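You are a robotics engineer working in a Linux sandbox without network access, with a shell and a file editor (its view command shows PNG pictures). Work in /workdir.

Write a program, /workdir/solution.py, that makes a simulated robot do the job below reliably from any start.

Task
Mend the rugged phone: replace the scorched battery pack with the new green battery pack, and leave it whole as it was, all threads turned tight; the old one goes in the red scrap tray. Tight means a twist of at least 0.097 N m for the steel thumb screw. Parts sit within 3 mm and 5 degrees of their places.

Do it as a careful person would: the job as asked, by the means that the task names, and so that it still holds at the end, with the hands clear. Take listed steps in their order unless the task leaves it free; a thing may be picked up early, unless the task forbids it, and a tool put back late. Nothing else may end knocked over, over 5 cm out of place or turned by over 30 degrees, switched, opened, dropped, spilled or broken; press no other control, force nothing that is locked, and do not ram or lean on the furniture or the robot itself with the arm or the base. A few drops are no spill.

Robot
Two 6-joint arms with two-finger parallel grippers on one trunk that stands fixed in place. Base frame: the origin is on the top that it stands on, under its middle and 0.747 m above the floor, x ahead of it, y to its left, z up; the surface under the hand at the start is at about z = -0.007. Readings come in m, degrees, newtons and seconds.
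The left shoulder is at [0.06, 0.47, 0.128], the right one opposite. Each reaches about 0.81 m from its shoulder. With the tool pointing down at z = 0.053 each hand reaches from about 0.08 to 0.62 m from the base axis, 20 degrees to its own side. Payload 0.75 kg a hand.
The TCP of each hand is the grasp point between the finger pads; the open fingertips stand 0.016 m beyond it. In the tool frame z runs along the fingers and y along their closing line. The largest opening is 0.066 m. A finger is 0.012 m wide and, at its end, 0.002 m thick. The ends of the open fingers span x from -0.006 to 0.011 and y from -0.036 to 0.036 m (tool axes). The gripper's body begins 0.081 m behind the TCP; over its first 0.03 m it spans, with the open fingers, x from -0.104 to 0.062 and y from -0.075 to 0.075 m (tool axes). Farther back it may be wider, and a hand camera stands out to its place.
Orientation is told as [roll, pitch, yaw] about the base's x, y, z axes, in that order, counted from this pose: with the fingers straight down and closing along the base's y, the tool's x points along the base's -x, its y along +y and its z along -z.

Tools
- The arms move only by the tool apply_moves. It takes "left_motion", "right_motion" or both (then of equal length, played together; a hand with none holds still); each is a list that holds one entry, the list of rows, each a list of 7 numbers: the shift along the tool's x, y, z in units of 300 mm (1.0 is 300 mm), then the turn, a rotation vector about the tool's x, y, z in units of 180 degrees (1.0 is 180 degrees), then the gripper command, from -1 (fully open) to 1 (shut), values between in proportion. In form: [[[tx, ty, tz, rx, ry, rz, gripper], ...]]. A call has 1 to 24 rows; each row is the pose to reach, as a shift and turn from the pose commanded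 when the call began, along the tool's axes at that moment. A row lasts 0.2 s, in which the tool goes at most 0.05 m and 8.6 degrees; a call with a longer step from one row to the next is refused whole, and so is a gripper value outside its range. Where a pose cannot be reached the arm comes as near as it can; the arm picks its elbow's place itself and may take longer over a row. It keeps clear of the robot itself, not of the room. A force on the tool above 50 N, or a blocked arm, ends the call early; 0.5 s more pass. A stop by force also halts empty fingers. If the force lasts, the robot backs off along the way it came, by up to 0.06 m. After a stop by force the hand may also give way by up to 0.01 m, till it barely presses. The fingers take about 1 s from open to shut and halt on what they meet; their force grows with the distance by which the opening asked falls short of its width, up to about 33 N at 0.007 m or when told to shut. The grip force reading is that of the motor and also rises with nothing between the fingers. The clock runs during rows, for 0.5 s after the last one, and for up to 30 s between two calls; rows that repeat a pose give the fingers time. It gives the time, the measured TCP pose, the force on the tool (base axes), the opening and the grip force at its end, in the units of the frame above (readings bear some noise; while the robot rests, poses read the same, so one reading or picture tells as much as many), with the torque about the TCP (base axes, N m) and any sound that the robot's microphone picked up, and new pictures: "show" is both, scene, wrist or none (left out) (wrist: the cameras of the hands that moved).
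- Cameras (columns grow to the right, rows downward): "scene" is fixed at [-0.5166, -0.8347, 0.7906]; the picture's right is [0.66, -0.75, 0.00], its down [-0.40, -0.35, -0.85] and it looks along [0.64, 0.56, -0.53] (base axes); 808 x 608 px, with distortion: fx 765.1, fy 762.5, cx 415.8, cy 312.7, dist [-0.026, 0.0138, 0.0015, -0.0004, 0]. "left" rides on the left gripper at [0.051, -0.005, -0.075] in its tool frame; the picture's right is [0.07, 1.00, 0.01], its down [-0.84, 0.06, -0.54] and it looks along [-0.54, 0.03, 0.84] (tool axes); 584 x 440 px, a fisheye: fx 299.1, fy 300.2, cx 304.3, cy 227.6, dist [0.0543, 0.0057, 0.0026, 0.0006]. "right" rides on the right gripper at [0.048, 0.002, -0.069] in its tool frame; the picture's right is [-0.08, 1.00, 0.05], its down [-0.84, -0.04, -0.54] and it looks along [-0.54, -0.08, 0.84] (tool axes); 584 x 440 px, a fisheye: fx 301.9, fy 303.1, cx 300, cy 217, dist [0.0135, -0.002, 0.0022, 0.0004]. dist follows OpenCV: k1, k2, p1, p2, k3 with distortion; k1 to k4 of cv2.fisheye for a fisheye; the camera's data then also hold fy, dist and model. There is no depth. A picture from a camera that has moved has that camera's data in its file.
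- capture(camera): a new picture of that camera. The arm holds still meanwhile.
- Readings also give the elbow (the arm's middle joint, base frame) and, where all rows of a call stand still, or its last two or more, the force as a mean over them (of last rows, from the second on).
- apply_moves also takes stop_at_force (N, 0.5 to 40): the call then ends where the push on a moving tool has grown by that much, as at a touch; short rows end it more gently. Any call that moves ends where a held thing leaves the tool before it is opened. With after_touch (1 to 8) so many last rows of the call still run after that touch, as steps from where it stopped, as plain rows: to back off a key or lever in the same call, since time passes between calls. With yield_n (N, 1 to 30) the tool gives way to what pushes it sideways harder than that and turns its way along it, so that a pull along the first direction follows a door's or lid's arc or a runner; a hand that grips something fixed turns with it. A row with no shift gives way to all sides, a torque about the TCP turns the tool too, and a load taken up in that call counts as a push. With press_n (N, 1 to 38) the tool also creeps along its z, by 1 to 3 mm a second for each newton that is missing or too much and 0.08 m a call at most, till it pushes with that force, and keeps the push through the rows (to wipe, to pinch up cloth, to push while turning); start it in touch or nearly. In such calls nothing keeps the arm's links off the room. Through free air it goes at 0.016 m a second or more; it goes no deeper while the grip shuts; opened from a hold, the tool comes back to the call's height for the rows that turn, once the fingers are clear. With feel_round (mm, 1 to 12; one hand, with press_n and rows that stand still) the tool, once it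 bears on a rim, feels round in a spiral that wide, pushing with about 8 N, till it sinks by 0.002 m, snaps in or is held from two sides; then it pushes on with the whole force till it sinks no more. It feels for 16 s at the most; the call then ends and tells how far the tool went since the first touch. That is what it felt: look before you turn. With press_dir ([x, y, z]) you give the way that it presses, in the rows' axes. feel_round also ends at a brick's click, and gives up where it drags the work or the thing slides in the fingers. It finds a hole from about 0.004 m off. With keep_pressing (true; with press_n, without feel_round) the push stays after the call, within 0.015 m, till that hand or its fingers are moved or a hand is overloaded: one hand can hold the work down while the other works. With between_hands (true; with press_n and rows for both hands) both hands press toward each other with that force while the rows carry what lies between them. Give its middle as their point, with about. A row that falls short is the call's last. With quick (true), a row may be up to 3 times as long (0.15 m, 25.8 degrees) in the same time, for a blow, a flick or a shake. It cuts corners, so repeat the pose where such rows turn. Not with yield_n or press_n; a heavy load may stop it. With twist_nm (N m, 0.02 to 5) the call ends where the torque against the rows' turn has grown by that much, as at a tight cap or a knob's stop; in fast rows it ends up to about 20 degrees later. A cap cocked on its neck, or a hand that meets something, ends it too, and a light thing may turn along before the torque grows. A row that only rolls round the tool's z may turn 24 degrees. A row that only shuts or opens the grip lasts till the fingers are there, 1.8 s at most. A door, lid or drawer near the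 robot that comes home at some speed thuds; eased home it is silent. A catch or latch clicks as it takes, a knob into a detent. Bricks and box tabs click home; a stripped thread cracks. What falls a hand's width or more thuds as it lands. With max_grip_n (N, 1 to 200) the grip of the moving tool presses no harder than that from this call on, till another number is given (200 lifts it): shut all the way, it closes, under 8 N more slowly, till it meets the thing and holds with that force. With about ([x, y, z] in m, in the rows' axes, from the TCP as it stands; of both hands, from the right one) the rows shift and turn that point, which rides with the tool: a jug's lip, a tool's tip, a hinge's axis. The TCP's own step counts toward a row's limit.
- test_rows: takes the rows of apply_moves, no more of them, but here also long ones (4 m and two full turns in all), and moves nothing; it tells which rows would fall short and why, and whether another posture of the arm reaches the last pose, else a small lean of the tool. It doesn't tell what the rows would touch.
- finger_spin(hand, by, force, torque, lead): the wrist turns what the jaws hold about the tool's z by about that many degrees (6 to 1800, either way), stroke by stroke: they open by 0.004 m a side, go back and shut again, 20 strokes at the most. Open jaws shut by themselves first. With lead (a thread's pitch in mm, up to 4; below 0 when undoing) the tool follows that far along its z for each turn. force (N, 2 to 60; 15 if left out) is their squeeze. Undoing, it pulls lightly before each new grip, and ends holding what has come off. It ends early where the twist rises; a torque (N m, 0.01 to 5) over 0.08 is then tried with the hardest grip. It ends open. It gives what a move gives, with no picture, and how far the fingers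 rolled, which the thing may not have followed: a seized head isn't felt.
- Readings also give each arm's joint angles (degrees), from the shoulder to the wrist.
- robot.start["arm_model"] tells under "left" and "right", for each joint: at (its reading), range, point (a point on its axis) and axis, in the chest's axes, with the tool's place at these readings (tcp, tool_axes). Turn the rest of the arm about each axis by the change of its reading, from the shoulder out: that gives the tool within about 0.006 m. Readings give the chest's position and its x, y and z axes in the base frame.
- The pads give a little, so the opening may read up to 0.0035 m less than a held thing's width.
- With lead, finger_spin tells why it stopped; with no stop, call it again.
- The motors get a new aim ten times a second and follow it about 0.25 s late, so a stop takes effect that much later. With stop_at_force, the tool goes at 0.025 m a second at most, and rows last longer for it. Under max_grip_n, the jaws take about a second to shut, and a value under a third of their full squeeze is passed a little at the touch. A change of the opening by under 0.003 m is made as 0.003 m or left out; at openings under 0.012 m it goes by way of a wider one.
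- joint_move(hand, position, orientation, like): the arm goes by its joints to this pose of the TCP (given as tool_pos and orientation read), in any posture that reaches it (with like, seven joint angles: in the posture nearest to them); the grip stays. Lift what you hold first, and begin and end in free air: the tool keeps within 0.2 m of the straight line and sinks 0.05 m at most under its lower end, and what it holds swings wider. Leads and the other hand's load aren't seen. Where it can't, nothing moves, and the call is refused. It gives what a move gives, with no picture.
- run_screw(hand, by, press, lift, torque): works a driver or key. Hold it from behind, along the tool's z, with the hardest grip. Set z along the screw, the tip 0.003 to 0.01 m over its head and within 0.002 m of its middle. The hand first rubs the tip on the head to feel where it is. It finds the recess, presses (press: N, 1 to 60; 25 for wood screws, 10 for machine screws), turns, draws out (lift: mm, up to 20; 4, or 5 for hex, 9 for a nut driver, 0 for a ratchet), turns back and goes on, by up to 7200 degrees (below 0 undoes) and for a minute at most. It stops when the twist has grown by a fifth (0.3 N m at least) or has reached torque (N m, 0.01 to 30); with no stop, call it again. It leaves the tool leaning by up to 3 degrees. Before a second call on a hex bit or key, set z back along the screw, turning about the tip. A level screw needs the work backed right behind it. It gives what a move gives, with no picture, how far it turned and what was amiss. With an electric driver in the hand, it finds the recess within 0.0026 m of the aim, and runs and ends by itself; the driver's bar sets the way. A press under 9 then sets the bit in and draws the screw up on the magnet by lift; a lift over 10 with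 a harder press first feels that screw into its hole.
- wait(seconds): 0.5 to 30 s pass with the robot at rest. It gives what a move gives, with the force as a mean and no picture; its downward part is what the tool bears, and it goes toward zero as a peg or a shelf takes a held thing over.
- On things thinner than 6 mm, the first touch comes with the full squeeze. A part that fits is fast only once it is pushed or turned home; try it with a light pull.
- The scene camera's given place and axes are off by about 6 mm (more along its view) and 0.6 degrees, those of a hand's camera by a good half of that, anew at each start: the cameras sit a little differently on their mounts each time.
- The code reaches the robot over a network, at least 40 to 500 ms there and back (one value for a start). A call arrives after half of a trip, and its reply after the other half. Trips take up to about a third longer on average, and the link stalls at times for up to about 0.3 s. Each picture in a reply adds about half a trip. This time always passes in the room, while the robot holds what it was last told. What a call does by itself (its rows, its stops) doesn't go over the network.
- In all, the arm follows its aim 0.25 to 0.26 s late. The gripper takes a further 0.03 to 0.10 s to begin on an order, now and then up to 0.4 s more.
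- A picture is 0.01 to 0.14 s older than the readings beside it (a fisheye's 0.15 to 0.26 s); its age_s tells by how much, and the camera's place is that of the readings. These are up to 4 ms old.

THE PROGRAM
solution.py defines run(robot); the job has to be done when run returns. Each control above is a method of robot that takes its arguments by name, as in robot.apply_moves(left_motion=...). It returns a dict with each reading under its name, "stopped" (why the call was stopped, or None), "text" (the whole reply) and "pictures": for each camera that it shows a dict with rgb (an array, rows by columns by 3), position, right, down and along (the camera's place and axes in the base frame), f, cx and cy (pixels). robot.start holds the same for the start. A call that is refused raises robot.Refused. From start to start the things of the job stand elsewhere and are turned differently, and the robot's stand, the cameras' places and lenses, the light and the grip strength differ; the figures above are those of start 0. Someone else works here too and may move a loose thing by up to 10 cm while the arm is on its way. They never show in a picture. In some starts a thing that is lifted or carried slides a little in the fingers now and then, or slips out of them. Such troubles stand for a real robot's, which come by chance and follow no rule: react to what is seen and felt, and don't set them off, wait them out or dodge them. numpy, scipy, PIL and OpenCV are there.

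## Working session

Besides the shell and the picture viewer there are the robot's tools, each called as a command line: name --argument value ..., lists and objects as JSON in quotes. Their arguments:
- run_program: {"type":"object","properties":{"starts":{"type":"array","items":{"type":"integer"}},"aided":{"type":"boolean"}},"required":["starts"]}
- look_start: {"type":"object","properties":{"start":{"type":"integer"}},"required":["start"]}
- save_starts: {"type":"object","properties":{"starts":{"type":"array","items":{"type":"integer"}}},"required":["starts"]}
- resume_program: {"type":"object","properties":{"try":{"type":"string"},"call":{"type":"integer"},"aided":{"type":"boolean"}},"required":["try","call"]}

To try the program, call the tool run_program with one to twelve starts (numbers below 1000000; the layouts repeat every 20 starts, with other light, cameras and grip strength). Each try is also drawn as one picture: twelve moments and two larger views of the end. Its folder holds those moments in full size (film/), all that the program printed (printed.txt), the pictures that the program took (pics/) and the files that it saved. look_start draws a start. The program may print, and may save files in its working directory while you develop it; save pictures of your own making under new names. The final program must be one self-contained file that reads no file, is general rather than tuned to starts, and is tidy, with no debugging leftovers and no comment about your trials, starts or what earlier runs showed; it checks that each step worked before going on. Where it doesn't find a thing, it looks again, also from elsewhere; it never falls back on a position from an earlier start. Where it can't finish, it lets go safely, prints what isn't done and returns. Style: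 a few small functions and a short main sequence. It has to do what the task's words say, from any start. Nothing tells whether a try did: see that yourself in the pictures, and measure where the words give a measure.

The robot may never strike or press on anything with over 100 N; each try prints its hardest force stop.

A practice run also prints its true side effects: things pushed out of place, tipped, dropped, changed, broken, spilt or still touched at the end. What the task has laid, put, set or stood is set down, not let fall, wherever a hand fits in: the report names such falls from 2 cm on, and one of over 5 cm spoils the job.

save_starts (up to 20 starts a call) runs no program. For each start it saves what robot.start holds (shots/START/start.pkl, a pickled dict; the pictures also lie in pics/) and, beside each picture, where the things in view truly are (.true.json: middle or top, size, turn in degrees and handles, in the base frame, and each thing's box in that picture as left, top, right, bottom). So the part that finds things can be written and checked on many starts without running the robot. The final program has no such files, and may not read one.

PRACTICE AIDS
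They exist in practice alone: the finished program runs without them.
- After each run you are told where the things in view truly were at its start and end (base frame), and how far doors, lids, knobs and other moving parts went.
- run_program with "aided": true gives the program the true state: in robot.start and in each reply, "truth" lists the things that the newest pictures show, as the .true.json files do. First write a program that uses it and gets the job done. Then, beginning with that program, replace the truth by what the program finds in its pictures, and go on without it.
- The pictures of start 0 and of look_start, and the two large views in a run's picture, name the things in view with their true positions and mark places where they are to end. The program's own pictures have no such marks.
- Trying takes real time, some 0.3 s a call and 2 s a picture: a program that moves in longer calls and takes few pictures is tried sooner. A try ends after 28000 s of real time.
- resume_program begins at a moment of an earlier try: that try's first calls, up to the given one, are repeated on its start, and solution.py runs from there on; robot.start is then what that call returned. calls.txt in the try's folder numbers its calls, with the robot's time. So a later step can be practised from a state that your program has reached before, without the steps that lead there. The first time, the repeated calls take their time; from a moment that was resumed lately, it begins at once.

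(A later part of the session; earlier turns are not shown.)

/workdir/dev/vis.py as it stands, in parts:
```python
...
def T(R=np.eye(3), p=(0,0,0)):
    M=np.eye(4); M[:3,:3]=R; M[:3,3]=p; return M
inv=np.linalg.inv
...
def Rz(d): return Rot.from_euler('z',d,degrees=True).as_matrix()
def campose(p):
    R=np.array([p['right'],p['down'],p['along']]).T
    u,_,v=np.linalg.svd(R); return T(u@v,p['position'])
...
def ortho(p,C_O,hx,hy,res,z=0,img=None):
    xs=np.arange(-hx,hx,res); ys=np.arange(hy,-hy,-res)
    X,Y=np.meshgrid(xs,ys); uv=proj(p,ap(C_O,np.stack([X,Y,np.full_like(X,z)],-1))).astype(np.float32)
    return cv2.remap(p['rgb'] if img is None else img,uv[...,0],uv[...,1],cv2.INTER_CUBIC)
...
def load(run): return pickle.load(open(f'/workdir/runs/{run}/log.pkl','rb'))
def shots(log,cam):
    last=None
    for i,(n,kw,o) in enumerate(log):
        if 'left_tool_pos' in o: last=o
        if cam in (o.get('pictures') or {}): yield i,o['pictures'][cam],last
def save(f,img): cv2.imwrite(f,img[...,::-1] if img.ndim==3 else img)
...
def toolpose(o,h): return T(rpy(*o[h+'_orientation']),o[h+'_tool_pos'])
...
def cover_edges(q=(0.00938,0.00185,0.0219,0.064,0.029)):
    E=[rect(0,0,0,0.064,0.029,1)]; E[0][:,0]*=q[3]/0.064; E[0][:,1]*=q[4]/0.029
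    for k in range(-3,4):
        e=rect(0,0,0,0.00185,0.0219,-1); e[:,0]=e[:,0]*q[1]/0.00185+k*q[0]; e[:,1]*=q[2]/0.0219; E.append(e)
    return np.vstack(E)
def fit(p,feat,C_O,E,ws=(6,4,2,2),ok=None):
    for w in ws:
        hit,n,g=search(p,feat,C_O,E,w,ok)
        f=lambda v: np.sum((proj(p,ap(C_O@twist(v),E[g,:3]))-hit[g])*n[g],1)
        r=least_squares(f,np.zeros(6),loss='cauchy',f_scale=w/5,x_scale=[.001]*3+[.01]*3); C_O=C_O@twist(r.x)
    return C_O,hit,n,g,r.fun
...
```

run_program --starts '[0,9,10,12]' --aided true

```text
start 0: the program ran to its end; ended at 122 s after 84 calls; force stops 0; side effects: none; picture: runs/003_start0/film.png
truly, at the start (base frame, m): new green battery pack middle [0.296, 0.003, -0.001], turned -43.0 degrees; yellow battery cover middle [0.327, -0.174, 0.02], turned -95.0 degrees; steel thumb screw middle [0.331, -0.122, 0.023], turned 157.0 degrees; steel thumb screw middle [0.322, -0.225, 0.024], turned -164.0 degrees; red scrap tray top [0.287, -0.411, -0.003], turned -88.0 degrees; red scrap tray middle [0.287, -0.411, 0.007], turned -88.0 degrees; rugged phone middle [0.328, -0.162, 0.008], turned -95.0 degrees; leaflet middle [0.485, -0.27, 0.123], turned -98.0 degrees
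truly, at the end (base frame, m): new green battery pack middle [0.296, 0.003, -0.001], turned -43.0 degrees; yellow battery cover middle [0.327, -0.174, 0.02], turned -95.0 degrees; steel thumb screw middle [0.331, -0.122, 0.023], turned 157.0 degrees; steel thumb screw middle [0.322, -0.225, 0.024], turned -164.0 degrees; red scrap tray top [0.287, -0.411, -0.003], turned -88.0 degrees; rugged phone middle [0.328, -0.162, 0.008], turned -95.0 degrees; leaflet middle [0.485, -0.27, 0.123], turned -98.0 degrees; red scrap tray middle [0.287, -0.411, 0.007], turned -88.0 degrees; screenless blue phone middle [0.412, 0.459, 0.014], turned -137.0 degrees; ribbed parts rest middle [0.446, 0.423, 0.001], turned -137.0 degrees; new white screen middle [0.476, 0.39, 0.011], turned -137.0 degrees; red press pad middle [0.292, 0.616, -0.002], turned -87.0 degrees
2 [1.52 2.02 1.04 2.04 1.9  1.54] [0.6, 0.2, 1.7]
-4 [-3.46 -2.98 -3.   -3.72 -3.7  -3.55] [0.1, 0.3, -2.5]
4 [3.47 3.01 2.74 3.23 4.23 3.65] [0.5, -0.4, 2.3]
-4 [-3.62 -2.71 -3.25 -3.73 -3.77 -3.56] [0.0, 0.7, -3.4]
4 [3.71 2.52 3.7  3.45 3.19 3.63] [0.4, -0.8, 2.7]
-2 [-1.77 -0.67 -1.43 -1.29 -1.49 -1.74] [0.1, 0.5, -4.1]
wait [0. 0. 0. 0. 0. 0.]
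fast 1.0 1 [ 0.18 -0.12  0.05 -0.25 -0.11  0.36] [-0.09 -0.65 -0.33 -0.45  0.04 -0.04] [0.3264, -0.1743, 0.1086] [1.5, 1.3, 0.5]
fast 1.0 -1 [-0.17 -1.35 -0.52 -0.73 -0.39  0.06] [-0.14 -0.76 -0.34 -0.32 -0.   -0.04] [0.3265, -0.1741, 0.1094] [0.1, 1.0, -0.5]
slow 1.0 1 [ 0.19 -0.09  0.19 -0.38 -0.12  0.12] [ 0.05 -0.79 -0.45 -0.62  0.19  0.05] [0.3262, -0.1739, 0.1102] [-2.3, -2.1, -0.3]
slow 1.0 -1 [-0.24 -1.37 -0.68 -0.56 -0.09 -0.06] [-0.13 -0.77 -0.32 -0.35 -0.14 -0.03] [0.3268, -0.1738, 0.1094] [1.2, -0.5, -1.0]
slow 0.6 1 [ 0.26 -0.09  0.32 -0.32 -0.34  0.16] [-0.04 -0.51 -0.32 -0.3  -0.12 -0.05] [0.3261, -0.1734, 0.1076] [1.3, 0.5, -1.2]
slow 0.6 -1 [-0.25 -1.3  -0.67 -0.56 -0.17 -0.48] [-0.04 -0.66 -0.26 -0.32 -0.18  0.16] [0.3261, -0.1735, 0.1083] [1.2, 1.4, -0.5]
 t 105.1 [0.3292, -0.1708, 0.0797] [-1.0, -1.0, 85.3] F [-0.3, 0.1, 2.0] T [-0.03, 0.11, -0.01] gap 0.0658 0.1 None
 t 107.2 [0.3271, -0.1761, 0.2286] [1.0, 1.1, 85.1] F [-1.0, 0.1, -3.7] T [0.08, -0.02, -0.03] gap 0.0658 0.0 None
 t 108.9 [0.2704, -0.1719, 0.1432] [-0.3, -0.2, 84.6] F [4.7, 5.8, 0.5] T [-0.04, 0.09, 0.09] gap 0.0658 0.0 None
 t 110.7 [0.265, -0.2728, 0.1409] [-0.3, -0.6, 85.2] F [3.3, 3.5, 0.7] T [-0.08, 0.02, 0.0] gap 0.0658 0.1 None
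 t 112.2 [0.3243, -0.2954, 0.0808] [0.3, -0.1, 85.2] F [-4.5, -2.4, -0.3] T [-0.06, 0.04, -0.01] gap 0.0658 0.0 None
 t 113.8 [0.3287, -0.2256, 0.0697] [-0.2, -0.1, 84.7] F [-4.1, -3.6, -0.4] T [0.04, 0.01, 0.05] gap 0.0658 0.1 None
 t 115.7 [0.3284, -0.1353, 0.1699] [-0.1, 0.2, 85.0] F [-4.2, -5.3, -1.9] T [0.1, -0.01, 0.09] gap 0.0658 0.1 None
 t 117.2 [0.3273, -0.1689, 0.117] [1.6, -14.5, 85.0] F [4.9, 5.5, 0.7] T [-0.13, 0.06, -0.01] gap 0.0658 0.2 None
 t 118.9 [0.3274, -0.1781, 0.1232] [-0.9, 9.5, 84.6] F [-3.5, -5.2, -0.8] T [0.1, 0.01, 0.08] gap 0.0658 0.2 None
 t 120.5 [0.328, -0.1717, 0.1161] [-14.7, -0.7, 85.2] F [4.9, 5.1, -0.2] T [-0.06, 0.13, 0.04] gap 0.0658 0.1 None
 t 121.8 [0.3234, -0.1751, 0.1242] [-0.6, -0.3, 85.1] F [-3.9, -3.2, -2.4] T [0.01, -0.1, -0.08] gap 0.0658 0.0 None

start 9: the program ran to its end; ended at 146 s after 84 calls; force stops 0; side effects: none; picture: runs/003_start9/film.png
truly, at the start (base frame, m): new green battery pack middle [0.223, 0.171, 0.003], turned 99.0 degrees; yellow battery cover middle [0.358, 0.06, 0.023], turned -83.0 degrees; steel thumb screw middle [0.353, 0.109, 0.025], turned -83.0 degrees; steel thumb screw middle [0.364, 0.01, 0.027], turned -34.0 degrees; red scrap tray top [0.382, -0.156, 0.001], turned -83.0 degrees; red scrap tray middle [0.382, -0.156, 0.011], turned -83.0 degrees; rugged phone middle [0.357, 0.071, 0.011], turned -83.0 degrees; leaflet middle [0.544, 0.212, 0.135], turned -73.0 degrees
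truly, at the end (base frame, m): new green battery pack middle [0.223, 0.171, 0.003], turned 99.0 degrees; yellow battery cover middle [0.358, 0.06, 0.023], turned -83.0 degrees; steel thumb screw middle [0.353, 0.109, 0.025], turned -83.0 degrees; steel thumb screw middle [0.364, 0.01, 0.027], turned -34.0 degrees; red scrap tray top [0.382, -0.156, 0.001], turned -83.0 degrees; rugged phone middle [0.357, 0.071, 0.011], turned -83.0 degrees; leaflet middle [0.544, 0.212, 0.135], turned -73.0 degrees; red scrap tray middle [0.382, -0.156, 0.011], turned -83.0 degrees
2 [1.39 1.89 1.27 1.73 1.85 1.49] [1.5, -1.3, 2.1]
-4 [-3.45 -2.13 -3.5  -3.69 -3.54 -3.56] [0.6, -1.1, -3.2]
4 [3.5  2.59 2.73 3.74 3.99 3.63] [1.1, -0.7, 2.1]
-4 [-3.46 -2.85 -2.57 -4.04 -3.96 -3.65] [-0.5, -0.3, -3.1]
4 [3.36 2.13 3.6  3.63 3.55 3.58] [0.4, 0.6, 2.2]
-2 [-1.44 -0.8  -0.66 -1.83 -2.13 -1.73] [1.0, -1.3, -1.8]
wait [-0.01  0.01 -0.02 -0.    0.01 -0.01]
fast 1.0 1 [-0.11  0.59 -1.01 -0.05  0.29 -0.21] [-0.31 -0.24 -1.33 -0.19  0.67  0.1 ] [0.3579, 0.0606, 0.1131] [0.0, 1.4, -0.1]
fast 1.0 -1 [-0.73 -0.85 -2.23 -0.34  0.61 -0.61] [-0.26  0.01 -1.54 -0.09  0.23 -0.16] [0.3586, 0.0582, 0.1119] [2.6, -4.9, 0.4]
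slow 1.0 1 [ 0.01  0.47 -0.49 -0.04  0.11  0.22] [-0.15 -0.32 -1.85  0.01  0.7  -0.17] [0.3574, 0.0577, 0.1165] [-0.8, -0.7, 0.1]
slow 1.0 -1 [-0.4  -0.66 -1.92 -0.17  0.2  -0.19] [-0.08 -0.24 -1.33 -0.17  0.23 -0.07] [0.3571, 0.0581, 0.1131] [0.2, -2.2, 0.0]
slow 0.6 1 [ 0.13  0.34 -0.48  0.    0.15  0.13] [-0.38  0.11 -1.38 -0.03  0.68 -0.29] [0.358, 0.0606, 0.1102] [-0.1, -0.1, -2.7]
slow 0.6 -1 [-0.47 -1.01 -1.75 -0.27  0.56 -0.36] [-0.22 -0.34 -1.18 -0.22  0.26 -0.1 ] [0.3578, 0.0595, 0.1132] [-1.1, 1.9, -0.8]
 t 122.2 [0.3604, 0.0567, 0.0876] [1.0, -1.5, -83.3] F [0.3, -1.6, 2.9] T [0.05, 0.12, 0.06] gap 0.066 0.0 None
 t 125.0 [0.3588, 0.0587, 0.2421] [-0.1, 0.3, -83.4] F [-8.1, 9.8, -6.1] T [-0.11, 0.0, -0.05] gap 0.066 0.0 None
 t 127.3 [0.2997, 0.0587, 0.1333] [-0.3, 0.9, -82.6] F [6.5, -8.3, 1.0] T [0.07, 0.05, -0.09] gap 0.066 0.1 None
 t 129.6 [0.2977, 0.1597, 0.1425] [0.1, -0.3, -83.0] F [3.7, -6.8, 0.1] T [0.09, 0.01, 0.06] gap 0.066 0.0 None
 t 131.7 [0.3565, 0.18, 0.0931] [0.6, -1.2, -82.8] F [0.7, -0.9, 2.7] T [0.07, 0.04, 0.05] gap 0.066 0.0 None
 t 133.8 [0.358, 0.1165, 0.0675] [-0.7, 0.5, -82.9] F [-5.0, 7.1, -0.2] T [-0.08, -0.03, -0.07] gap 0.066 0.1 None
 t 136.4 [0.3593, 0.0154, 0.1737] [-0.1, 0.4, -83.1] F [-3.0, 6.3, 0.3] T [-0.01, 0.07, -0.07] gap 0.066 0.0 None
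 t 138.5 [0.3549, 0.0597, 0.1143] [-1.9, -14.1, -83.1] F [6.8, -7.5, -1.1] T [0.12, 0.04, 0.03] gap 0.066 0.0 None
 t 140.9 [0.3599, 0.0631, 0.1301] [1.2, 8.9, -82.5] F [-6.0, 10.5, -1.9] T [-0.1, -0.02, -0.09] gap 0.066 0.0 None
 t 143.0 [0.3597, 0.0591, 0.1151] [14.5, -0.9, -83.2] F [6.0, -8.3, -0.3] T [0.0, 0.08, -0.03] gap 0.066 0.1 None
 t 144.9 [0.3536, 0.0592, 0.1298] [0.7, -0.7, -83.4] F [-5.2, 7.0, -1.2] T [0.01, -0.06, 0.07] gap 0.066 0.1 None

start 10: the program ran to its end; ended at 122 s after 84 calls; force stops 0; side effects: none; picture: runs/003_start10/film.png
truly, at the start (base frame, m): new green battery pack middle [0.156, 0.209, -0.003], turned 137.0 degrees; yellow battery cover middle [0.241, -0.019, 0.02], turned -96.0 degrees; steel thumb screw middle [0.248, 0.038, 0.025], turned 132.0 degrees; steel thumb screw middle [0.235, -0.076, 0.023], turned -96.0 degrees; red scrap tray top [0.182, -0.237, -0.005], turned -98.0 degrees; leaflet middle [0.44, 0.006, 0.128], turned -96.0 degrees; rugged phone middle [0.243, -0.006, 0.007], turned -96.0 degrees; red scrap tray middle [0.182, -0.237, 0.005], turned -98.0 degrees
truly, at the end (base frame, m): new green battery pack middle [0.156, 0.209, -0.003], turned 137.0 degrees; yellow battery cover middle [0.241, -0.019, 0.02], turned -96.0 degrees; steel thumb screw middle [0.248, 0.038, 0.025], turned 132.0 degrees; steel thumb screw middle [0.235, -0.076, 0.023], turned -96.0 degrees; red scrap tray top [0.182, -0.237, -0.005], turned -98.0 degrees; rugged phone middle [0.243, -0.006, 0.007], turned -96.0 degrees; leaflet middle [0.44, 0.006, 0.128], turned -96.0 degrees; red scrap tray middle [0.182, -0.237, 0.005], turned -98.0 degrees; new white screen middle [0.298, 0.53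, 0.011], turned -146.0 degrees; ribbed parts rest middle [0.273, 0.567, 0.0], turned -146.0 degrees; screenless blue phone middle [0.245, 0.608, 0.013], turned -146.0 degrees
2 [1.57 1.98 0.72 1.65 1.92 1.35] [1.2, 1.4, 1.3]
-4 [-3.55 -2.26 -3.65 -3.94 -3.12 -3.53] [-0.2, 0.0, -3.1]
4 [3.58 2.8  2.65 3.69 3.72 3.51] [0.7, 1.7, 2.5]
-4 [-3.61 -2.63 -2.99 -4.07 -3.45 -3.08] [-1.2, 0.0, -2.5]
4 [3.5  2.43 3.59 3.6  3.23 3.15] [0.7, -1.1, 2.0]
-2 [-1.51 -0.39 -1.62 -1.75 -1.21 -1.27] [0.1, -0.7, -3.7]
wait [0. 0. 0. 0. 0. 0.]
fast 1.0 1 [ 0.06 -0.09  0.06 -0.15 -0.22 -0.12] [-0.16 -0.56 -0.28 -0.12 -0.24 -0.25] [0.2395, -0.0208, 0.1067] [-0.7, -3.1, -4.0]
fast 1.0 -1 [-0.17 -1.61 -0.82 -0.4  -0.59 -0.3 ] [-0.2  -0.96 -0.3  -0.19 -0.66 -0.37] [0.2407, -0.0194, 0.1102] [2.6, 4.6, 1.2]
slow 1.0 1 [-0.22  0.33 -0.74 -0.08  0.28 -0.21] [-0.26 -0.73 -0.35 -0.22 -0.75 -0.62] [0.2414, -0.0192, 0.1085] [2.6, 6.5, 1.0]
slow 1.0 -1 [-0.41 -1.4  -1.28 -0.28 -0.   -0.67] [-0.05 -0.76 -0.3  -0.19 -0.14 -0.32] [0.2388, -0.0207, 0.1085] [-1.9, -1.9, -2.2]
slow 0.6 1 [ 0.05 -0.23  0.33 -0.2  -0.15 -0.01] [-0.1  -0.87 -0.26 -0.21 -0.38 -0.17] [0.2395, -0.0202, 0.1092] [1.3, 3.3, 0.6]
slow 0.6 -1 [-0.36 -1.44 -0.91 -0.55 -0.52 -0.56] [-0.45 -0.73 -0.89 -0.33  0.17 -0.4 ] [0.2429, -0.0207, 0.1113] [-0.5, -0.7, -0.2]
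 t 104.7 [0.2407, -0.0156, 0.0816] [-0.3, -1.0, 83.8] F [0.9, 1.7, 2.1] T [-0.14, 0.09, -0.04] gap 0.0657 0.0 None
 t 106.9 [0.2376, -0.0219, 0.2365] [0.2, 0.3, 84.6] F [-5.5, -10.3, -5.7] T [0.08, -0.07, -0.08] gap 0.0657 0.1 None
 t 108.6 [0.1862, -0.0162, 0.1342] [0.0, 1.0, 84.4] F [3.6, 10.5, 1.2] T [-0.08, 0.03, 0.05] gap 0.0657 0.0 None
 t 110.4 [0.1781, -0.1185, 0.1427] [-0.3, -0.6, 83.8] F [1.7, 7.0, 1.7] T [-0.12, -0.02, -0.05] gap 0.0657 0.1 None
 t 112.2 [0.2409, -0.1391, 0.0849] [0.0, -1.4, 83.7] F [-0.2, 1.5, 2.4] T [-0.1, 0.01, -0.08] gap 0.0657 0.0 None
 t 113.7 [0.2417, -0.074, 0.0632] [0.4, 1.0, 84.1] F [-3.2, -7.1, -0.7] T [0.14, -0.03, 0.07] gap 0.0657 0.0 None
 t 115.7 [0.2407, 0.0222, 0.1687] [0.0, 0.6, 84.0] F [-4.4, -12.9, -4.2] T [0.11, 0.02, 0.03] gap 0.0657 0.0 None
 t 117.3 [0.2386, -0.0141, 0.1155] [1.5, -14.6, 83.9] F [3.1, 8.1, 0.1] T [-0.13, 0.02, -0.03] gap 0.0657 0.1 None
 t 119.0 [0.2436, -0.0239, 0.1256] [-1.0, 9.1, 83.8] F [-3.5, -10.5, -3.3] T [0.12, 0.01, 0.09] gap 0.0657 0.1 None
 t 120.6 [0.2422, -0.0164, 0.1138] [-14.6, -0.8, 84.3] F [3.6, 9.8, 0.7] T [-0.1, 0.08, 0.05] gap 0.0657 0.0 None
 t 122.0 [0.2378, -0.0215, 0.1261] [-0.5, -0.5, 83.9] F [-3.7, -10.3, -2.1] T [0.05, -0.1, -0.02] gap 0.0657 0.1 None

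start 12: the program ran to its end; ended at 156 s after 84 calls; force stops 0; side effects: none; picture: runs/003_start12/film.png
truly, at the start (base frame, m): new green battery pack middle [0.149, 0.221, -0.001], turned 134.0 degrees; yellow battery cover middle [0.328, 0.062, 0.021], turned -93.0 degrees; steel thumb screw middle [0.331, 0.117, 0.025], turned 167.0 degrees; steel thumb screw middle [0.325, 0.008, 0.024], turned 67.0 degrees; red scrap tray top [0.279, -0.181, -0.004], turned -75.0 degrees; rugged phone middle [0.329, 0.075, 0.008], turned -93.0 degrees; leaflet middle [0.529, 0.074, 0.118], turned -82.0 degrees; red scrap tray middle [0.279, -0.181, 0.007], turned -75.0 degrees
truly, at the end (base frame, m): new green battery pack middle [0.149, 0.221, -0.001], turned 134.0 degrees; yellow battery cover middle [0.328, 0.062, 0.021], turned -93.0 degrees; steel thumb screw middle [0.331, 0.117, 0.025], turned 167.0 degrees; steel thumb screw middle [0.325, 0.008, 0.024], turned 67.0 degrees; red scrap tray top [0.279, -0.181, -0.004], turned -75.0 degrees; rugged phone middle [0.329, 0.075, 0.008], turned -93.0 degrees; leaflet middle [0.529, 0.074, 0.118], turned -82.0 degrees; red scrap tray middle [0.279, -0.181, 0.007], turned -75.0 degrees
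2 [1.67 2.15 0.58 1.97 2.53 1.13] [-0.6, 0.5, 2.8]
-4 [-3.65 -2.82 -3.05 -3.91 -3.74 -3.31] [0.6, -1.4, -3.0]
4 [3.57 2.74 2.89 3.7  3.93 3.48] [0.5, 0.6, 1.2]
-4 [-3.34 -2.63 -2.98 -4.08 -3.97 -3.18] [0.4, 0.3, -3.4]
4 [3.59 2.71 2.96 3.53 4.01 3.34] [0.8, 0.9, 2.4]
-2 [-1.72 -0.52 -1.11 -1.56 -1.84 -1.25] [-0.3, -0.3, -4.0]
wait [ 0.01  0.02 -0.03  0.    0.01  0.01]
fast 1.0 1 [-0.07 -0.3   0.57 -0.23 -0.32 -0.13] [-0.17 -0.88 -0.29 -0.06 -0.11 -0.18] [0.326, 0.0631, 0.1103] [-0.5, 1.2, -0.9]
fast 1.0 -1 [-0.38 -1.51 -0.89 -0.23 -0.   -0.77] [-0.2  -0.98 -0.3  -0.2   0.02 -0.28] [0.3264, 0.0638, 0.1112] [0.1, 1.3, -0.3]
slow 1.0 1 [ 0.04 -0.06  0.06 -0.2   0.1   0.17] [-0.33 -1.06 -0.01 -0.14 -0.27 -0.42] [0.327, 0.0645, 0.1104] [-0.4, 0.0, -1.3]
slow 1.0 -1 [-0.5  -1.4  -1.   -0.31 -0.07 -0.86] [-0.29 -0.96 -0.26 -0.17 -0.27 -0.48] [0.3274, 0.0635, 0.1108] [0.7, -2.4, -1.2]
slow 0.6 1 [-0.08 -0.29  0.45 -0.11 -0.37 -0.06] [-0.17 -0.88  0.28 -0.12 -0.6  -0.26] [0.3257, 0.0639, 0.1074] [1.8, -3.2, -1.2]
slow 0.6 -1 [-0.47 -1.74 -0.41 -0.25 -0.4  -0.64] [-0.29 -1.01 -0.3  -0.17 -0.17 -0.58] [0.3273, 0.0636, 0.1115] [1.1, -1.5, 0.1]
 t 129.6 [0.3289, 0.0597, 0.0834] [1.2, -1.2, -93.0] F [-0.4, 0.1, 2.0] T [0.04, 0.08, 0.04] gap 0.066 0.1 None
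 t 132.6 [0.3289, 0.0619, 0.2366] [-0.4, 0.4, -92.9] F [-6.5, 9.7, -5.0] T [-0.01, -0.05, 0.08] gap 0.066 0.0 None
 t 135.2 [0.2708, 0.06, 0.1337] [-0.5, 0.7, -93.4] F [4.1, -8.6, 0.6] T [0.06, 0.01, -0.12] gap 0.066 0.0 None
 t 137.7 [0.2641, 0.1635, 0.1432] [0.4, -0.6, -92.9] F [3.7, -6.0, 0.9] T [0.07, 0.01, 0.08] gap 0.066 0.1 None
 t 140.2 [0.3282, 0.183, 0.0863] [0.1, -0.4, -92.6] F [-2.7, 3.2, -0.6] T [0.09, 0.03, 0.09] gap 0.066 0.0 None
 t 142.7 [0.3299, 0.113, 0.07] [-0.2, -0.1, -93.3] F [-3.2, 6.2, -1.0] T [-0.08, -0.01, -0.06] gap 0.066 0.0 None
 t 145.5 [0.3289, 0.0216, 0.1708] [0.4, 0.4, -93.3] F [-6.0, 10.6, -3.1] T [-0.09, 0.04, -0.11] gap 0.066 0.0 None
 t 148.0 [0.3272, 0.0591, 0.1143] [-0.1, -14.2, -92.4] F [5.9, -7.8, 0.4] T [0.05, 0.06, -0.01] gap 0.066 0.0 None
 t 150.4 [0.3278, 0.0658, 0.1261] [0.0, 9.1, -93.1] F [-5.0, 8.6, -1.5] T [-0.09, 0.02, -0.08] gap 0.066 0.1 None
 t 152.7 [0.3287, 0.0597, 0.1143] [14.5, 1.7, -93.2] F [4.2, -8.9, -0.2] T [0.06, 0.1, -0.06] gap 0.066 0.0 None
 t 154.9 [0.3252, 0.0641, 0.1281] [0.7, -0.9, -92.7] F [-4.5, 7.1, -1.4] T [0.0, -0.09, 0.08] gap 0.066 0.1 None
```

```bash
cd /workdir; ls runs; for r in runs/00[3-6]*; do echo $r; head -13 $r/printed.txt; done
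```

```text
002_start0
003_start0
003_start10
003_start12
003_start9
runs/003_start0
2 [1.52 2.02 1.04 2.04 1.9  1.54] [0.6, 0.2, 1.7]
-4 [-3.46 -2.98 -3.   -3.72 -3.7  -3.55] [0.1, 0.3, -2.5]
4 [3.47 3.01 2.74 3.23 4.23 3.65] [0.5, -0.4, 2.3]
-4 [-3.62 -2.71 -3.25 -3.73 -3.77 -3.56] [0.0, 0.7, -3.4]
4 [3.71 2.52 3.7  3.45 3.19 3.63] [0.4, -0.8, 2.7]
-2 [-1.77 -0.67 -1.43 -1.29 -1.49 -1.74] [0.1, 0.5, -4.1]
wait [0. 0. 0. 0. 0. 0.]
fast 1.0 1 [ 0.18 -0.12  0.05 -0.25 -0.11  0.36] [-0.09 -0.65 -0.33 -0.45  0.04 -0.04] [0.3264, -0.1743, 0.1086] [1.5, 1.3, 0.5]
fast 1.0 -1 [-0.17 -1.35 -0.52 -0.73 -0.39  0.06] [-0.14 -0.76 -0.34 -0.32 -0.   -0.04] [0.3265, -0.1741, 0.1094] [0.1, 1.0, -0.5]
slow 1.0 1 [ 0.19 -0.09  0.19 -0.38 -0.12  0.12] [ 0.05 -0.79 -0.45 -0.62  0.19  0.05] [0.3262, -0.1739, 0.1102] [-2.3, -2.1, -0.3]
slow 1.0 -1 [-0.24 -1.37 -0.68 -0.56 -0.09 -0.06] [-0.13 -0.77 -0.32 -0.35 -0.14 -0.03] [0.3268, -0.1738, 0.1094] [1.2, -0.5, -1.0]
slow 0.6 1 [ 0.26 -0.09  0.32 -0.32 -0.34  0.16] [-0.04 -0.51 -0.32 -0.3  -0.12 -0.05] [0.3261, -0.1734, 0.1076] [1.3, 0.5, -1.2]
slow 0.6 -1 [-0.25 -1.3  -0.67 -0.56 -0.17 -0.48] [-0.04 -0.66 -0.26 -0.32 -0.18  0.16] [0.3261, -0.1735, 0.1083] [1.2, 1.4, -0.5]
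runs/003_start10
2 [1.57 1.98 0.72 1.65 1.92 1.35] [1.2, 1.4, 1.3]
-4 [-3.55 -2.26 -3.65 -3.94 -3.12 -3.53] [-0.2, 0.0, -3.1]
4 [3.58 2.8  2.65 3.69 3.72 3.51] [0.7, 1.7, 2.5]
-4 [-3.61 -2.63 -2.99 -4.07 -3.45 -3.08] [-1.2, 0.0, -2.5]
4 [3.5  2.43 3.59 3.6  3.23 3.15] [0.7, -1.1, 2.0]
-2 [-1.51 -0.39 -1.62 -1.75 -1.21 -1.27] [0.1, -0.7, -3.7]
wait [0. 0. 0. 0. 0. 0.]
fast 1.0 1 [ 0.06 -0.09  0.06 -0.15 -0.22 -0.12] [-0.16 -0.56 -0.28 -0.12 -0.24 -0.25] [0.2395, -0.0208, 0.1067] [-0.7, -3.1, -4.0]
fast 1.0 -1 [-0.17 -1.61 -0.82 -0.4  -0.59 -0.3 ] [-0.2  -0.96 -0.3  -0.19 -0.66 -0.37] [0.2407, -0.0194, 0.1102] [2.6, 4.6, 1.2]
slow 1.0 1 [-0.22  0.33 -0.74 -0.08  0.28 -0.21] [-0.26 -0.73 -0.35 -0.22 -0.75 -0.62] [0.2414, -0.0192, 0.1085] [2.6, 6.5, 1.0]
slow 1.0 -1 [-0.41 -1.4  -1.28 -0.28 -0.   -0.67] [-0.05 -0.76 -0.3  -0.19 -0.14 -0.32] [0.2388, -0.0207, 0.1085] [-1.9, -1.9, -2.2]
slow 0.6 1 [ 0.05 -0.23  0.33 -0.2  -0.15 -0.01] [-0.1  -0.87 -0.26 -0.21 -0.38 -0.17] [0.2395, -0.0202, 0.1092] [1.3, 3.3, 0.6]
slow 0.6 -1 [-0.36 -1.44 -0.91 -0.55 -0.52 -0.56] [-0.45 -0.73 -0.89 -0.33  0.17 -0.4 ] [0.2429, -0.0207, 0.1113] [-0.5, -0.7, -0.2]
runs/003_start12
2 [1.67 2.15 0.58 1.97 2.53 1.13] [-0.6, 0.5, 2.8]
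-4 [-3.65 -2.82 -3.05 -3.91 -3.74 -3.31] [0.6, -1.4, -3.0]
4 [3.57 2.74 2.89 3.7  3.93 3.48] [0.5, 0.6, 1.2]
-4 [-3.34 -2.63 -2.98 -4.08 -3.97 -3.18] [0.4, 0.3, -3.4]
4 [3.59 2.71 2.96 3.53 4.01 3.34] [0.8, 0.9, 2.4]
-2 [-1.72 -0.52 -1.11 -1.56 -1.84 -1.25] [-0.3, -0.3, -4.0]
wait [ 0.01  0.02 -0.03  0.    0.01  0.01]
fast 1.0 1 [-0.07 -0.3   0.57 -0.23 -0.32 -0.13] [-0.17 -0.88 -0.29 -0.06 -0.11 -0.18] [0.326, 0.0631, 0.1103] [-0.5, 1.2, -0.9]
fast 1.0 -1 [-0.38 -1.51 -0.89 -0.23 -0.   -0.77] [-0.2  -0.98 -0.3  -0.2   0.02 -0.28] [0.3264, 0.0638, 0.1112] [0.1, 1.3, -0.3]
slow 1.0 1 [ 0.04 -0.06  0.06 -0.2   0.1   0.17] [-0.33 -1.06 -0.01 -0.14 -0.27 -0.42] [0.327, 0.0645, 0.1104] [-0.4, 0.0, -1.3]
slow 1.0 -1 [-0.5  -1.4  -1.   -0.31 -0.07 -0.86] [-0.29 -0.96 -0.26 -0.17 -0.27 -0.48] [0.3274, 0.0635, 0.1108] [0.7, -2.4, -1.2]
slow 0.6 1 [-0.08 -0.29  0.45 -0.11 -0.37 -0.06] [-0.17 -0.88  0.28 -0.12 -0.6  -0.26] [0.3257, 0.0639, 0.1074] [1.8, -3.2, -1.2]
slow 0.6 -1 [-0.47 -1.74 -0.41 -0.25 -0.4  -0.64] [-0.29 -1.01 -0.3  -0.17 -0.17 -0.58] [0.3273, 0.0636, 0.1115] [1.1, -1.5, 0.1]
runs/003_start9
2 [1.39 1.89 1.27 1.73 1.85 1.49] [1.5, -1.3, 2.1]
-4 [-3.45 -2.13 -3.5  -3.69 -3.54 -3.56] [0.6, -1.1, -3.2]
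4 [3.5  2.59 2.73 3.74 3.99 3.63] [1.1, -0.7, 2.1]
-4 [-3.46 -2.85 -2.57 -4.04 -3.96 -3.65] [-0.5, -0.3, -3.1]
4 [3.36 2.13 3.6  3.63 3.55 3.58] [0.4, 0.6, 2.2]
-2 [-1.44 -0.8  -0.66 -1.83 -2.13 -1.73] [1.0, -1.3, -1.8]
wait [-0.01  0.01 -0.02 -0.    0.01 -0.01]
fast 1.0 1 [-0.11  0.59 -1.01 -0.05  0.29 -0.21] [-0.31 -0.24 -1.33 -0.19  0.67  0.1 ] [0.3579, 0.0606, 0.1131] [0.0, 1.4, -0.1]
fast 1.0 -1 [-0.73 -0.85 -2.23 -0.34  0.61 -0.61] [-0.26  0.01 -1.54 -0.09  0.23 -0.16] [0.3586, 0.0582, 0.1119] [2.6, -4.9, 0.4]
slow 1.0 1 [ 0.01  0.47 -0.49 -0.04  0.11  0.22] [-0.15 -0.32 -1.85  0.01  0.7  -0.17] [0.3574, 0.0577, 0.1165] [-0.8, -0.7, 0.1]
slow 1.0 -1 [-0.4  -0.66 -1.92 -0.17  0.2  -0.19] [-0.08 -0.24 -1.33 -0.17  0.23 -0.07] [0.3571, 0.0581, 0.1131] [0.2, -2.2, 0.0]
slow 0.6 1 [ 0.13  0.34 -0.48  0.    0.15  0.13] [-0.38  0.11 -1.38 -0.03  0.68 -0.29] [0.358, 0.0606, 0.1102] [-0.1, -0.1, -2.7]
slow 0.6 -1 [-0.47 -1.01 -1.75 -0.27  0.56 -0.36] [-0.22 -0.34 -1.18 -0.22  0.26 -0.1 ] [0.3578, 0.0595, 0.1132] [-1.1, 1.9, -0.8]
```

```bash
cd /workdir; cat >> dev/vis.py <<'EOF'
def yellow(rgb):
    r,g,b=np.moveaxis(cv2.GaussianBlur(rgb,(0,0),0.8).astype(np.float32),-1,0)
    return np.clip(np.minimum(np.minimum(r,g*1.6)-b*1.4,(r-0.75*g)*4),0,None)/(r+g+b+40)
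def find_cover(p,W_O,S):
    C_O=inv(campose(p))@W_O
    res=0.001; im=ortho(p,C_O,0.11,0.08,res,img=np.clip(yellow(p['rgb'])*5,0,1)*2-1)
    t=-np.ones((200,360),np.float32); f=lambda x,y:(int(180+x*S*2000),int(100+y*S*2000))
    cv2.rectangle(t,f(-.064,-.029),f(.064,.029),1,-1)
    for k in range(-3,4): cv2.rectangle(t,f(k*.00935-.0019,-.022),f(k*.00935+.0019,.022),-1,-1)
    t=cv2.resize(t,None,fx=.5,fy=.5,interpolation=cv2.INTER_AREA); best=(-1e9,)
    for a in range(-8,9,2):
        tt=cv2.warpAffine(t,cv2.getRotationMatrix2D((90,50),a,1),(180,100),borderValue=-1)[8:-8,12:-12]
        _,m,_,l=cv2.minMaxLoc(cv2.matchTemplate(im,tt,cv2.TM_CCORR))
        if m>best[0]: best=(m,a,l)
    m,a,l=best
    return C_O@T(Rz(a),[(l[0]+78)*res-.11,.08-(l[1]+42)*res,0])
EOF
cat > /tmp/a.py <<'EOF'
import sys; sys.path.insert(0,'/workdir/dev')
from vis import *
out={}
for s in (0,9,10,12):
    log=load(f'003_start{s}')
    c=[t for t in log[0][2]['truth'] if 'cover' in t['name']][0]; ph=[t for t in log[0][2]['truth'] if 'rugged' in t['name']][0]
    h='right' if c['centre'][1]<0 else 'left'; S=(c['size'][0]+ph['size'][0])/(.128+.168)
    W_O=T(Rz(c['yaw']+180),np.array(c['centre'])+[0,0,.0055*S]); out[s]=[]
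    for i,p,o in list(shots(log,h))[5:]:
        E=cover_edges((.00935,.00195,.022,.064,.029)); E[:,:3]*=S
        C_O,hit,n,g,res=fit(p,p['rgb'][...,0].astype(float),find_cover(p,W_O,S),E)
        W_T=W_O@inv(C_O)@inv(campose(p))@toolpose(o,h)
        out[s].append((i,C_O,toolpose(o,h),campose(p),np.array(o[h+'_joint angles']),np.median(abs(res)),W_O))
        if s in (0,12): print(s,i,np.round((W_T-toolpose(o,h))[:3,3]*1000,1),np.round(Rot.from_matrix(W_T[:3,:3]@toolpose(o,h)[:3,:3].T).as_rotvec(degrees=True),2),g.sum(),round(np.median(abs(res)),2))
pickle.dump(out,open('/tmp/poses.pkl','wb'))
EOF
python3 /tmp/a.py
```

```text
0 21 [ 1.7  4.9 -1.1] [-1.46 -2.25  3.19] 483 0.1
0 23 [0.9 5.8 0.3] [-1.81 -2.4   2.99] 475 0.09
0 25 [ 2.5  5.3 -0.7] [-1.47 -2.22  3.12] 492 0.11
0 27 [1.1 5.7 0.2] [-1.77 -2.34  2.97] 494 0.1
0 29 [ 2.1  5.  -1.3] [-1.42 -2.23  3.16] 490 0.1
0 31 [ 1.5  5.5 -0.6] [-1.7  -2.36  3.19] 494 0.1
0 35 [ 1.5  5.2 -0.5] [-1.64 -2.39  3.12] 494 0.11
0 38 [ 1.1  5.4 -0.5] [-1.65 -2.5   3.11] 494 0.1
0 41 [ 2.   5.4 -0.2] [-1.6  -1.97  3.12] 494 0.12
0 44 [ 2.2  5.3 -0.4] [-1.66 -1.91  3.11] 494 0.09
0 47 [ 1.7  5.3 -0.2] [-1.67 -2.27  3.16] 494 0.08
0 50 [ 2.1  5.3 -0.4] [-1.64 -1.94  3.14] 494 0.09
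0 52 [ 1.8  5.7 -0.9] [-1.69 -2.23  2.85] 494 0.1
0 54 [-0.8  4.9 -0.6] [-1.54 -2.36  2.69] 494 0.07
0 56 [-5.2  3.1 -1. ] [-1.59 -3.58  2.7 ] 494 0.13
0 58 [-3.8  1.2 -0.8] [-1.58 -2.92  2.69] 494 0.11
0 60 [ 3.   5.1 -0.6] [-1.62 -2.09  3.15] 494 0.08
0 62 [ 1.2  5.6 -0.9] [-1.71 -2.55  2.74] 494 0.11
0 64 [1.2 5.4 0.1] [-1.7  -2.15  3.3 ] 460 0.12
0 66 [ 3.2  5.2 -1.1] [-1.35 -1.85  2.29] 494 0.1
0 68 [ 3.1  5.8 -0.3] [-1.42 -2.01  2.98] 484 0.11
0 70 [ 3.9  4.7 -1.2] [-1.47 -2.06  3.15] 493 0.12
0 72 [ 2.6 13.   0.7] [-1.89 -1.74  3.42] 442 0.13
0 74 [1.4 4.9 0.1] [-1.76 -1.97  3.44] 494 0.16
0 76 [ 1.6  6.8 -0.9] [-1.95 -2.38  2.62] 438 0.09
0 78 [ 0.3  4.2 -0.6] [-1.79 -2.68  2.99] 443 0.08
0 80 [ 2.4  5.8 -0.6] [-1.5  -1.92  3.06] 494 0.1
0 82 [1.  7.4 1.5] [-1.82 -2.17  3.21] 466 0.09
0 84 [ 1.8  5.1 -0.3] [-1.69 -2.3   3.08] 494 0.11
12 21 [-0.4 -2.4  0.4] [-0.2  -2.64  0.84] 467 0.12
12 23 [-0.3 -2.7  1.4] [-0.11 -2.37  0.94] 494 0.11
12 25 [-0.4 -2.7  0.2] [-0.17 -2.66  0.86] 470 0.13
12 27 [-0.1 -2.5  1.4] [-0.16 -2.29  0.93] 494 0.11
12 29 [-0.4 -2.6  0.2] [-0.18 -2.69  0.84] 470 0.12
12 31 [-0.5 -2.4  0.9] [-0.22 -2.65  0.88] 491 0.12
12 35 [-0.5 -2.3  0.7] [-0.23 -2.56  0.86] 492 0.13
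12 38 [-0.5 -2.8  1. ] [-0.17 -2.62  0.95] 494 0.12
12 41 [-0.4 -2.6  0.9] [-0.22 -2.56  0.87] 493 0.12
12 44 [-0.3 -2.5  1.1] [-0.19 -2.47  0.88] 493 0.12
12 47 [-0.6 -2.5  0.9] [-0.18 -2.68  0.89] 489 0.12
12 50 [-0.6 -2.4  1. ] [-0.23 -2.58  0.9 ] 491 0.12
12 52 [-0.4 -2.1  0.9] [-0.37 -2.64  1.15] 494 0.09
12 54 [ 1.9 -2.7  0.8] [-0.33 -2.26  1.13] 494 0.07
12 56 [ 0.9 -4.8  0.5] [-0.1  -2.73  1.1 ] 490 0.1
12 58 [ 1.4 -6.1  0.6] [-0.09 -2.45  1.14] 494 0.08
12 60 [-1.4 -2.2  0.6] [-0.3  -2.78  1.18] 494 0.07
12 62 [-1.3 -2.1  0.9] [-0.46 -2.37  1.18] 494 0.09
12 64 [-0.7 -2.5  1.2] [-0.2  -2.45  0.73] 463 0.15
12 66 [-0.2 -2.2  0.6] [-0.32 -2.51  1.76] 494 0.09
12 68 [ 0.5 -2.8  1.1] [-0.53 -2.14  0.94] 477 0.1
12 70 [ 0.4 -2.5 -1.7] [-0.63 -2.44  0.73] 439 0.14
12 72 [-0.2 -1.9  0.7] [ 0.26 -2.38  0.49] 494 0.14
12 74 [-0.7 -2.1  1. ] [ 0.02 -2.42  0.57] 493 0.18
12 76 [-0.7 -3.   1.1] [-0.21 -2.65  1.45] 444 0.09
12 78 [-1.3 -1.5  0.3] [ 0.02 -2.29  0.99] 447 0.12
12 80 [-0.  -2.5  1.3] [-0.42 -2.64  0.9 ] 494 0.12
12 82 [-1.4 -4.1  2.6] [-0.75 -2.55  0.41] 494 0.11
12 84 [-0.6 -2.5  0.7] [-0.19 -2.66  0.99] 494 0.1
```

```bash
cd /workdir; cat > /tmp/a.py <<'EOF'
import sys; sys.path.insert(0,'/workdir/dev')
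from vis import *
ims=[]
for s,h in ((12,'left'),(10,'right')):
    log=load(f'003_start{s}')
    sh=list(shots(log,h))
    ims.append(np.hstack([(255*(sh[k][1]['rgb']/255.)**0.55).astype(np.uint8) for k in (4,1,3)]))
save('/tmp/m.png',np.vstack(ims))
EOF
python3 /tmp/a.py
```

```text
(no output)
```

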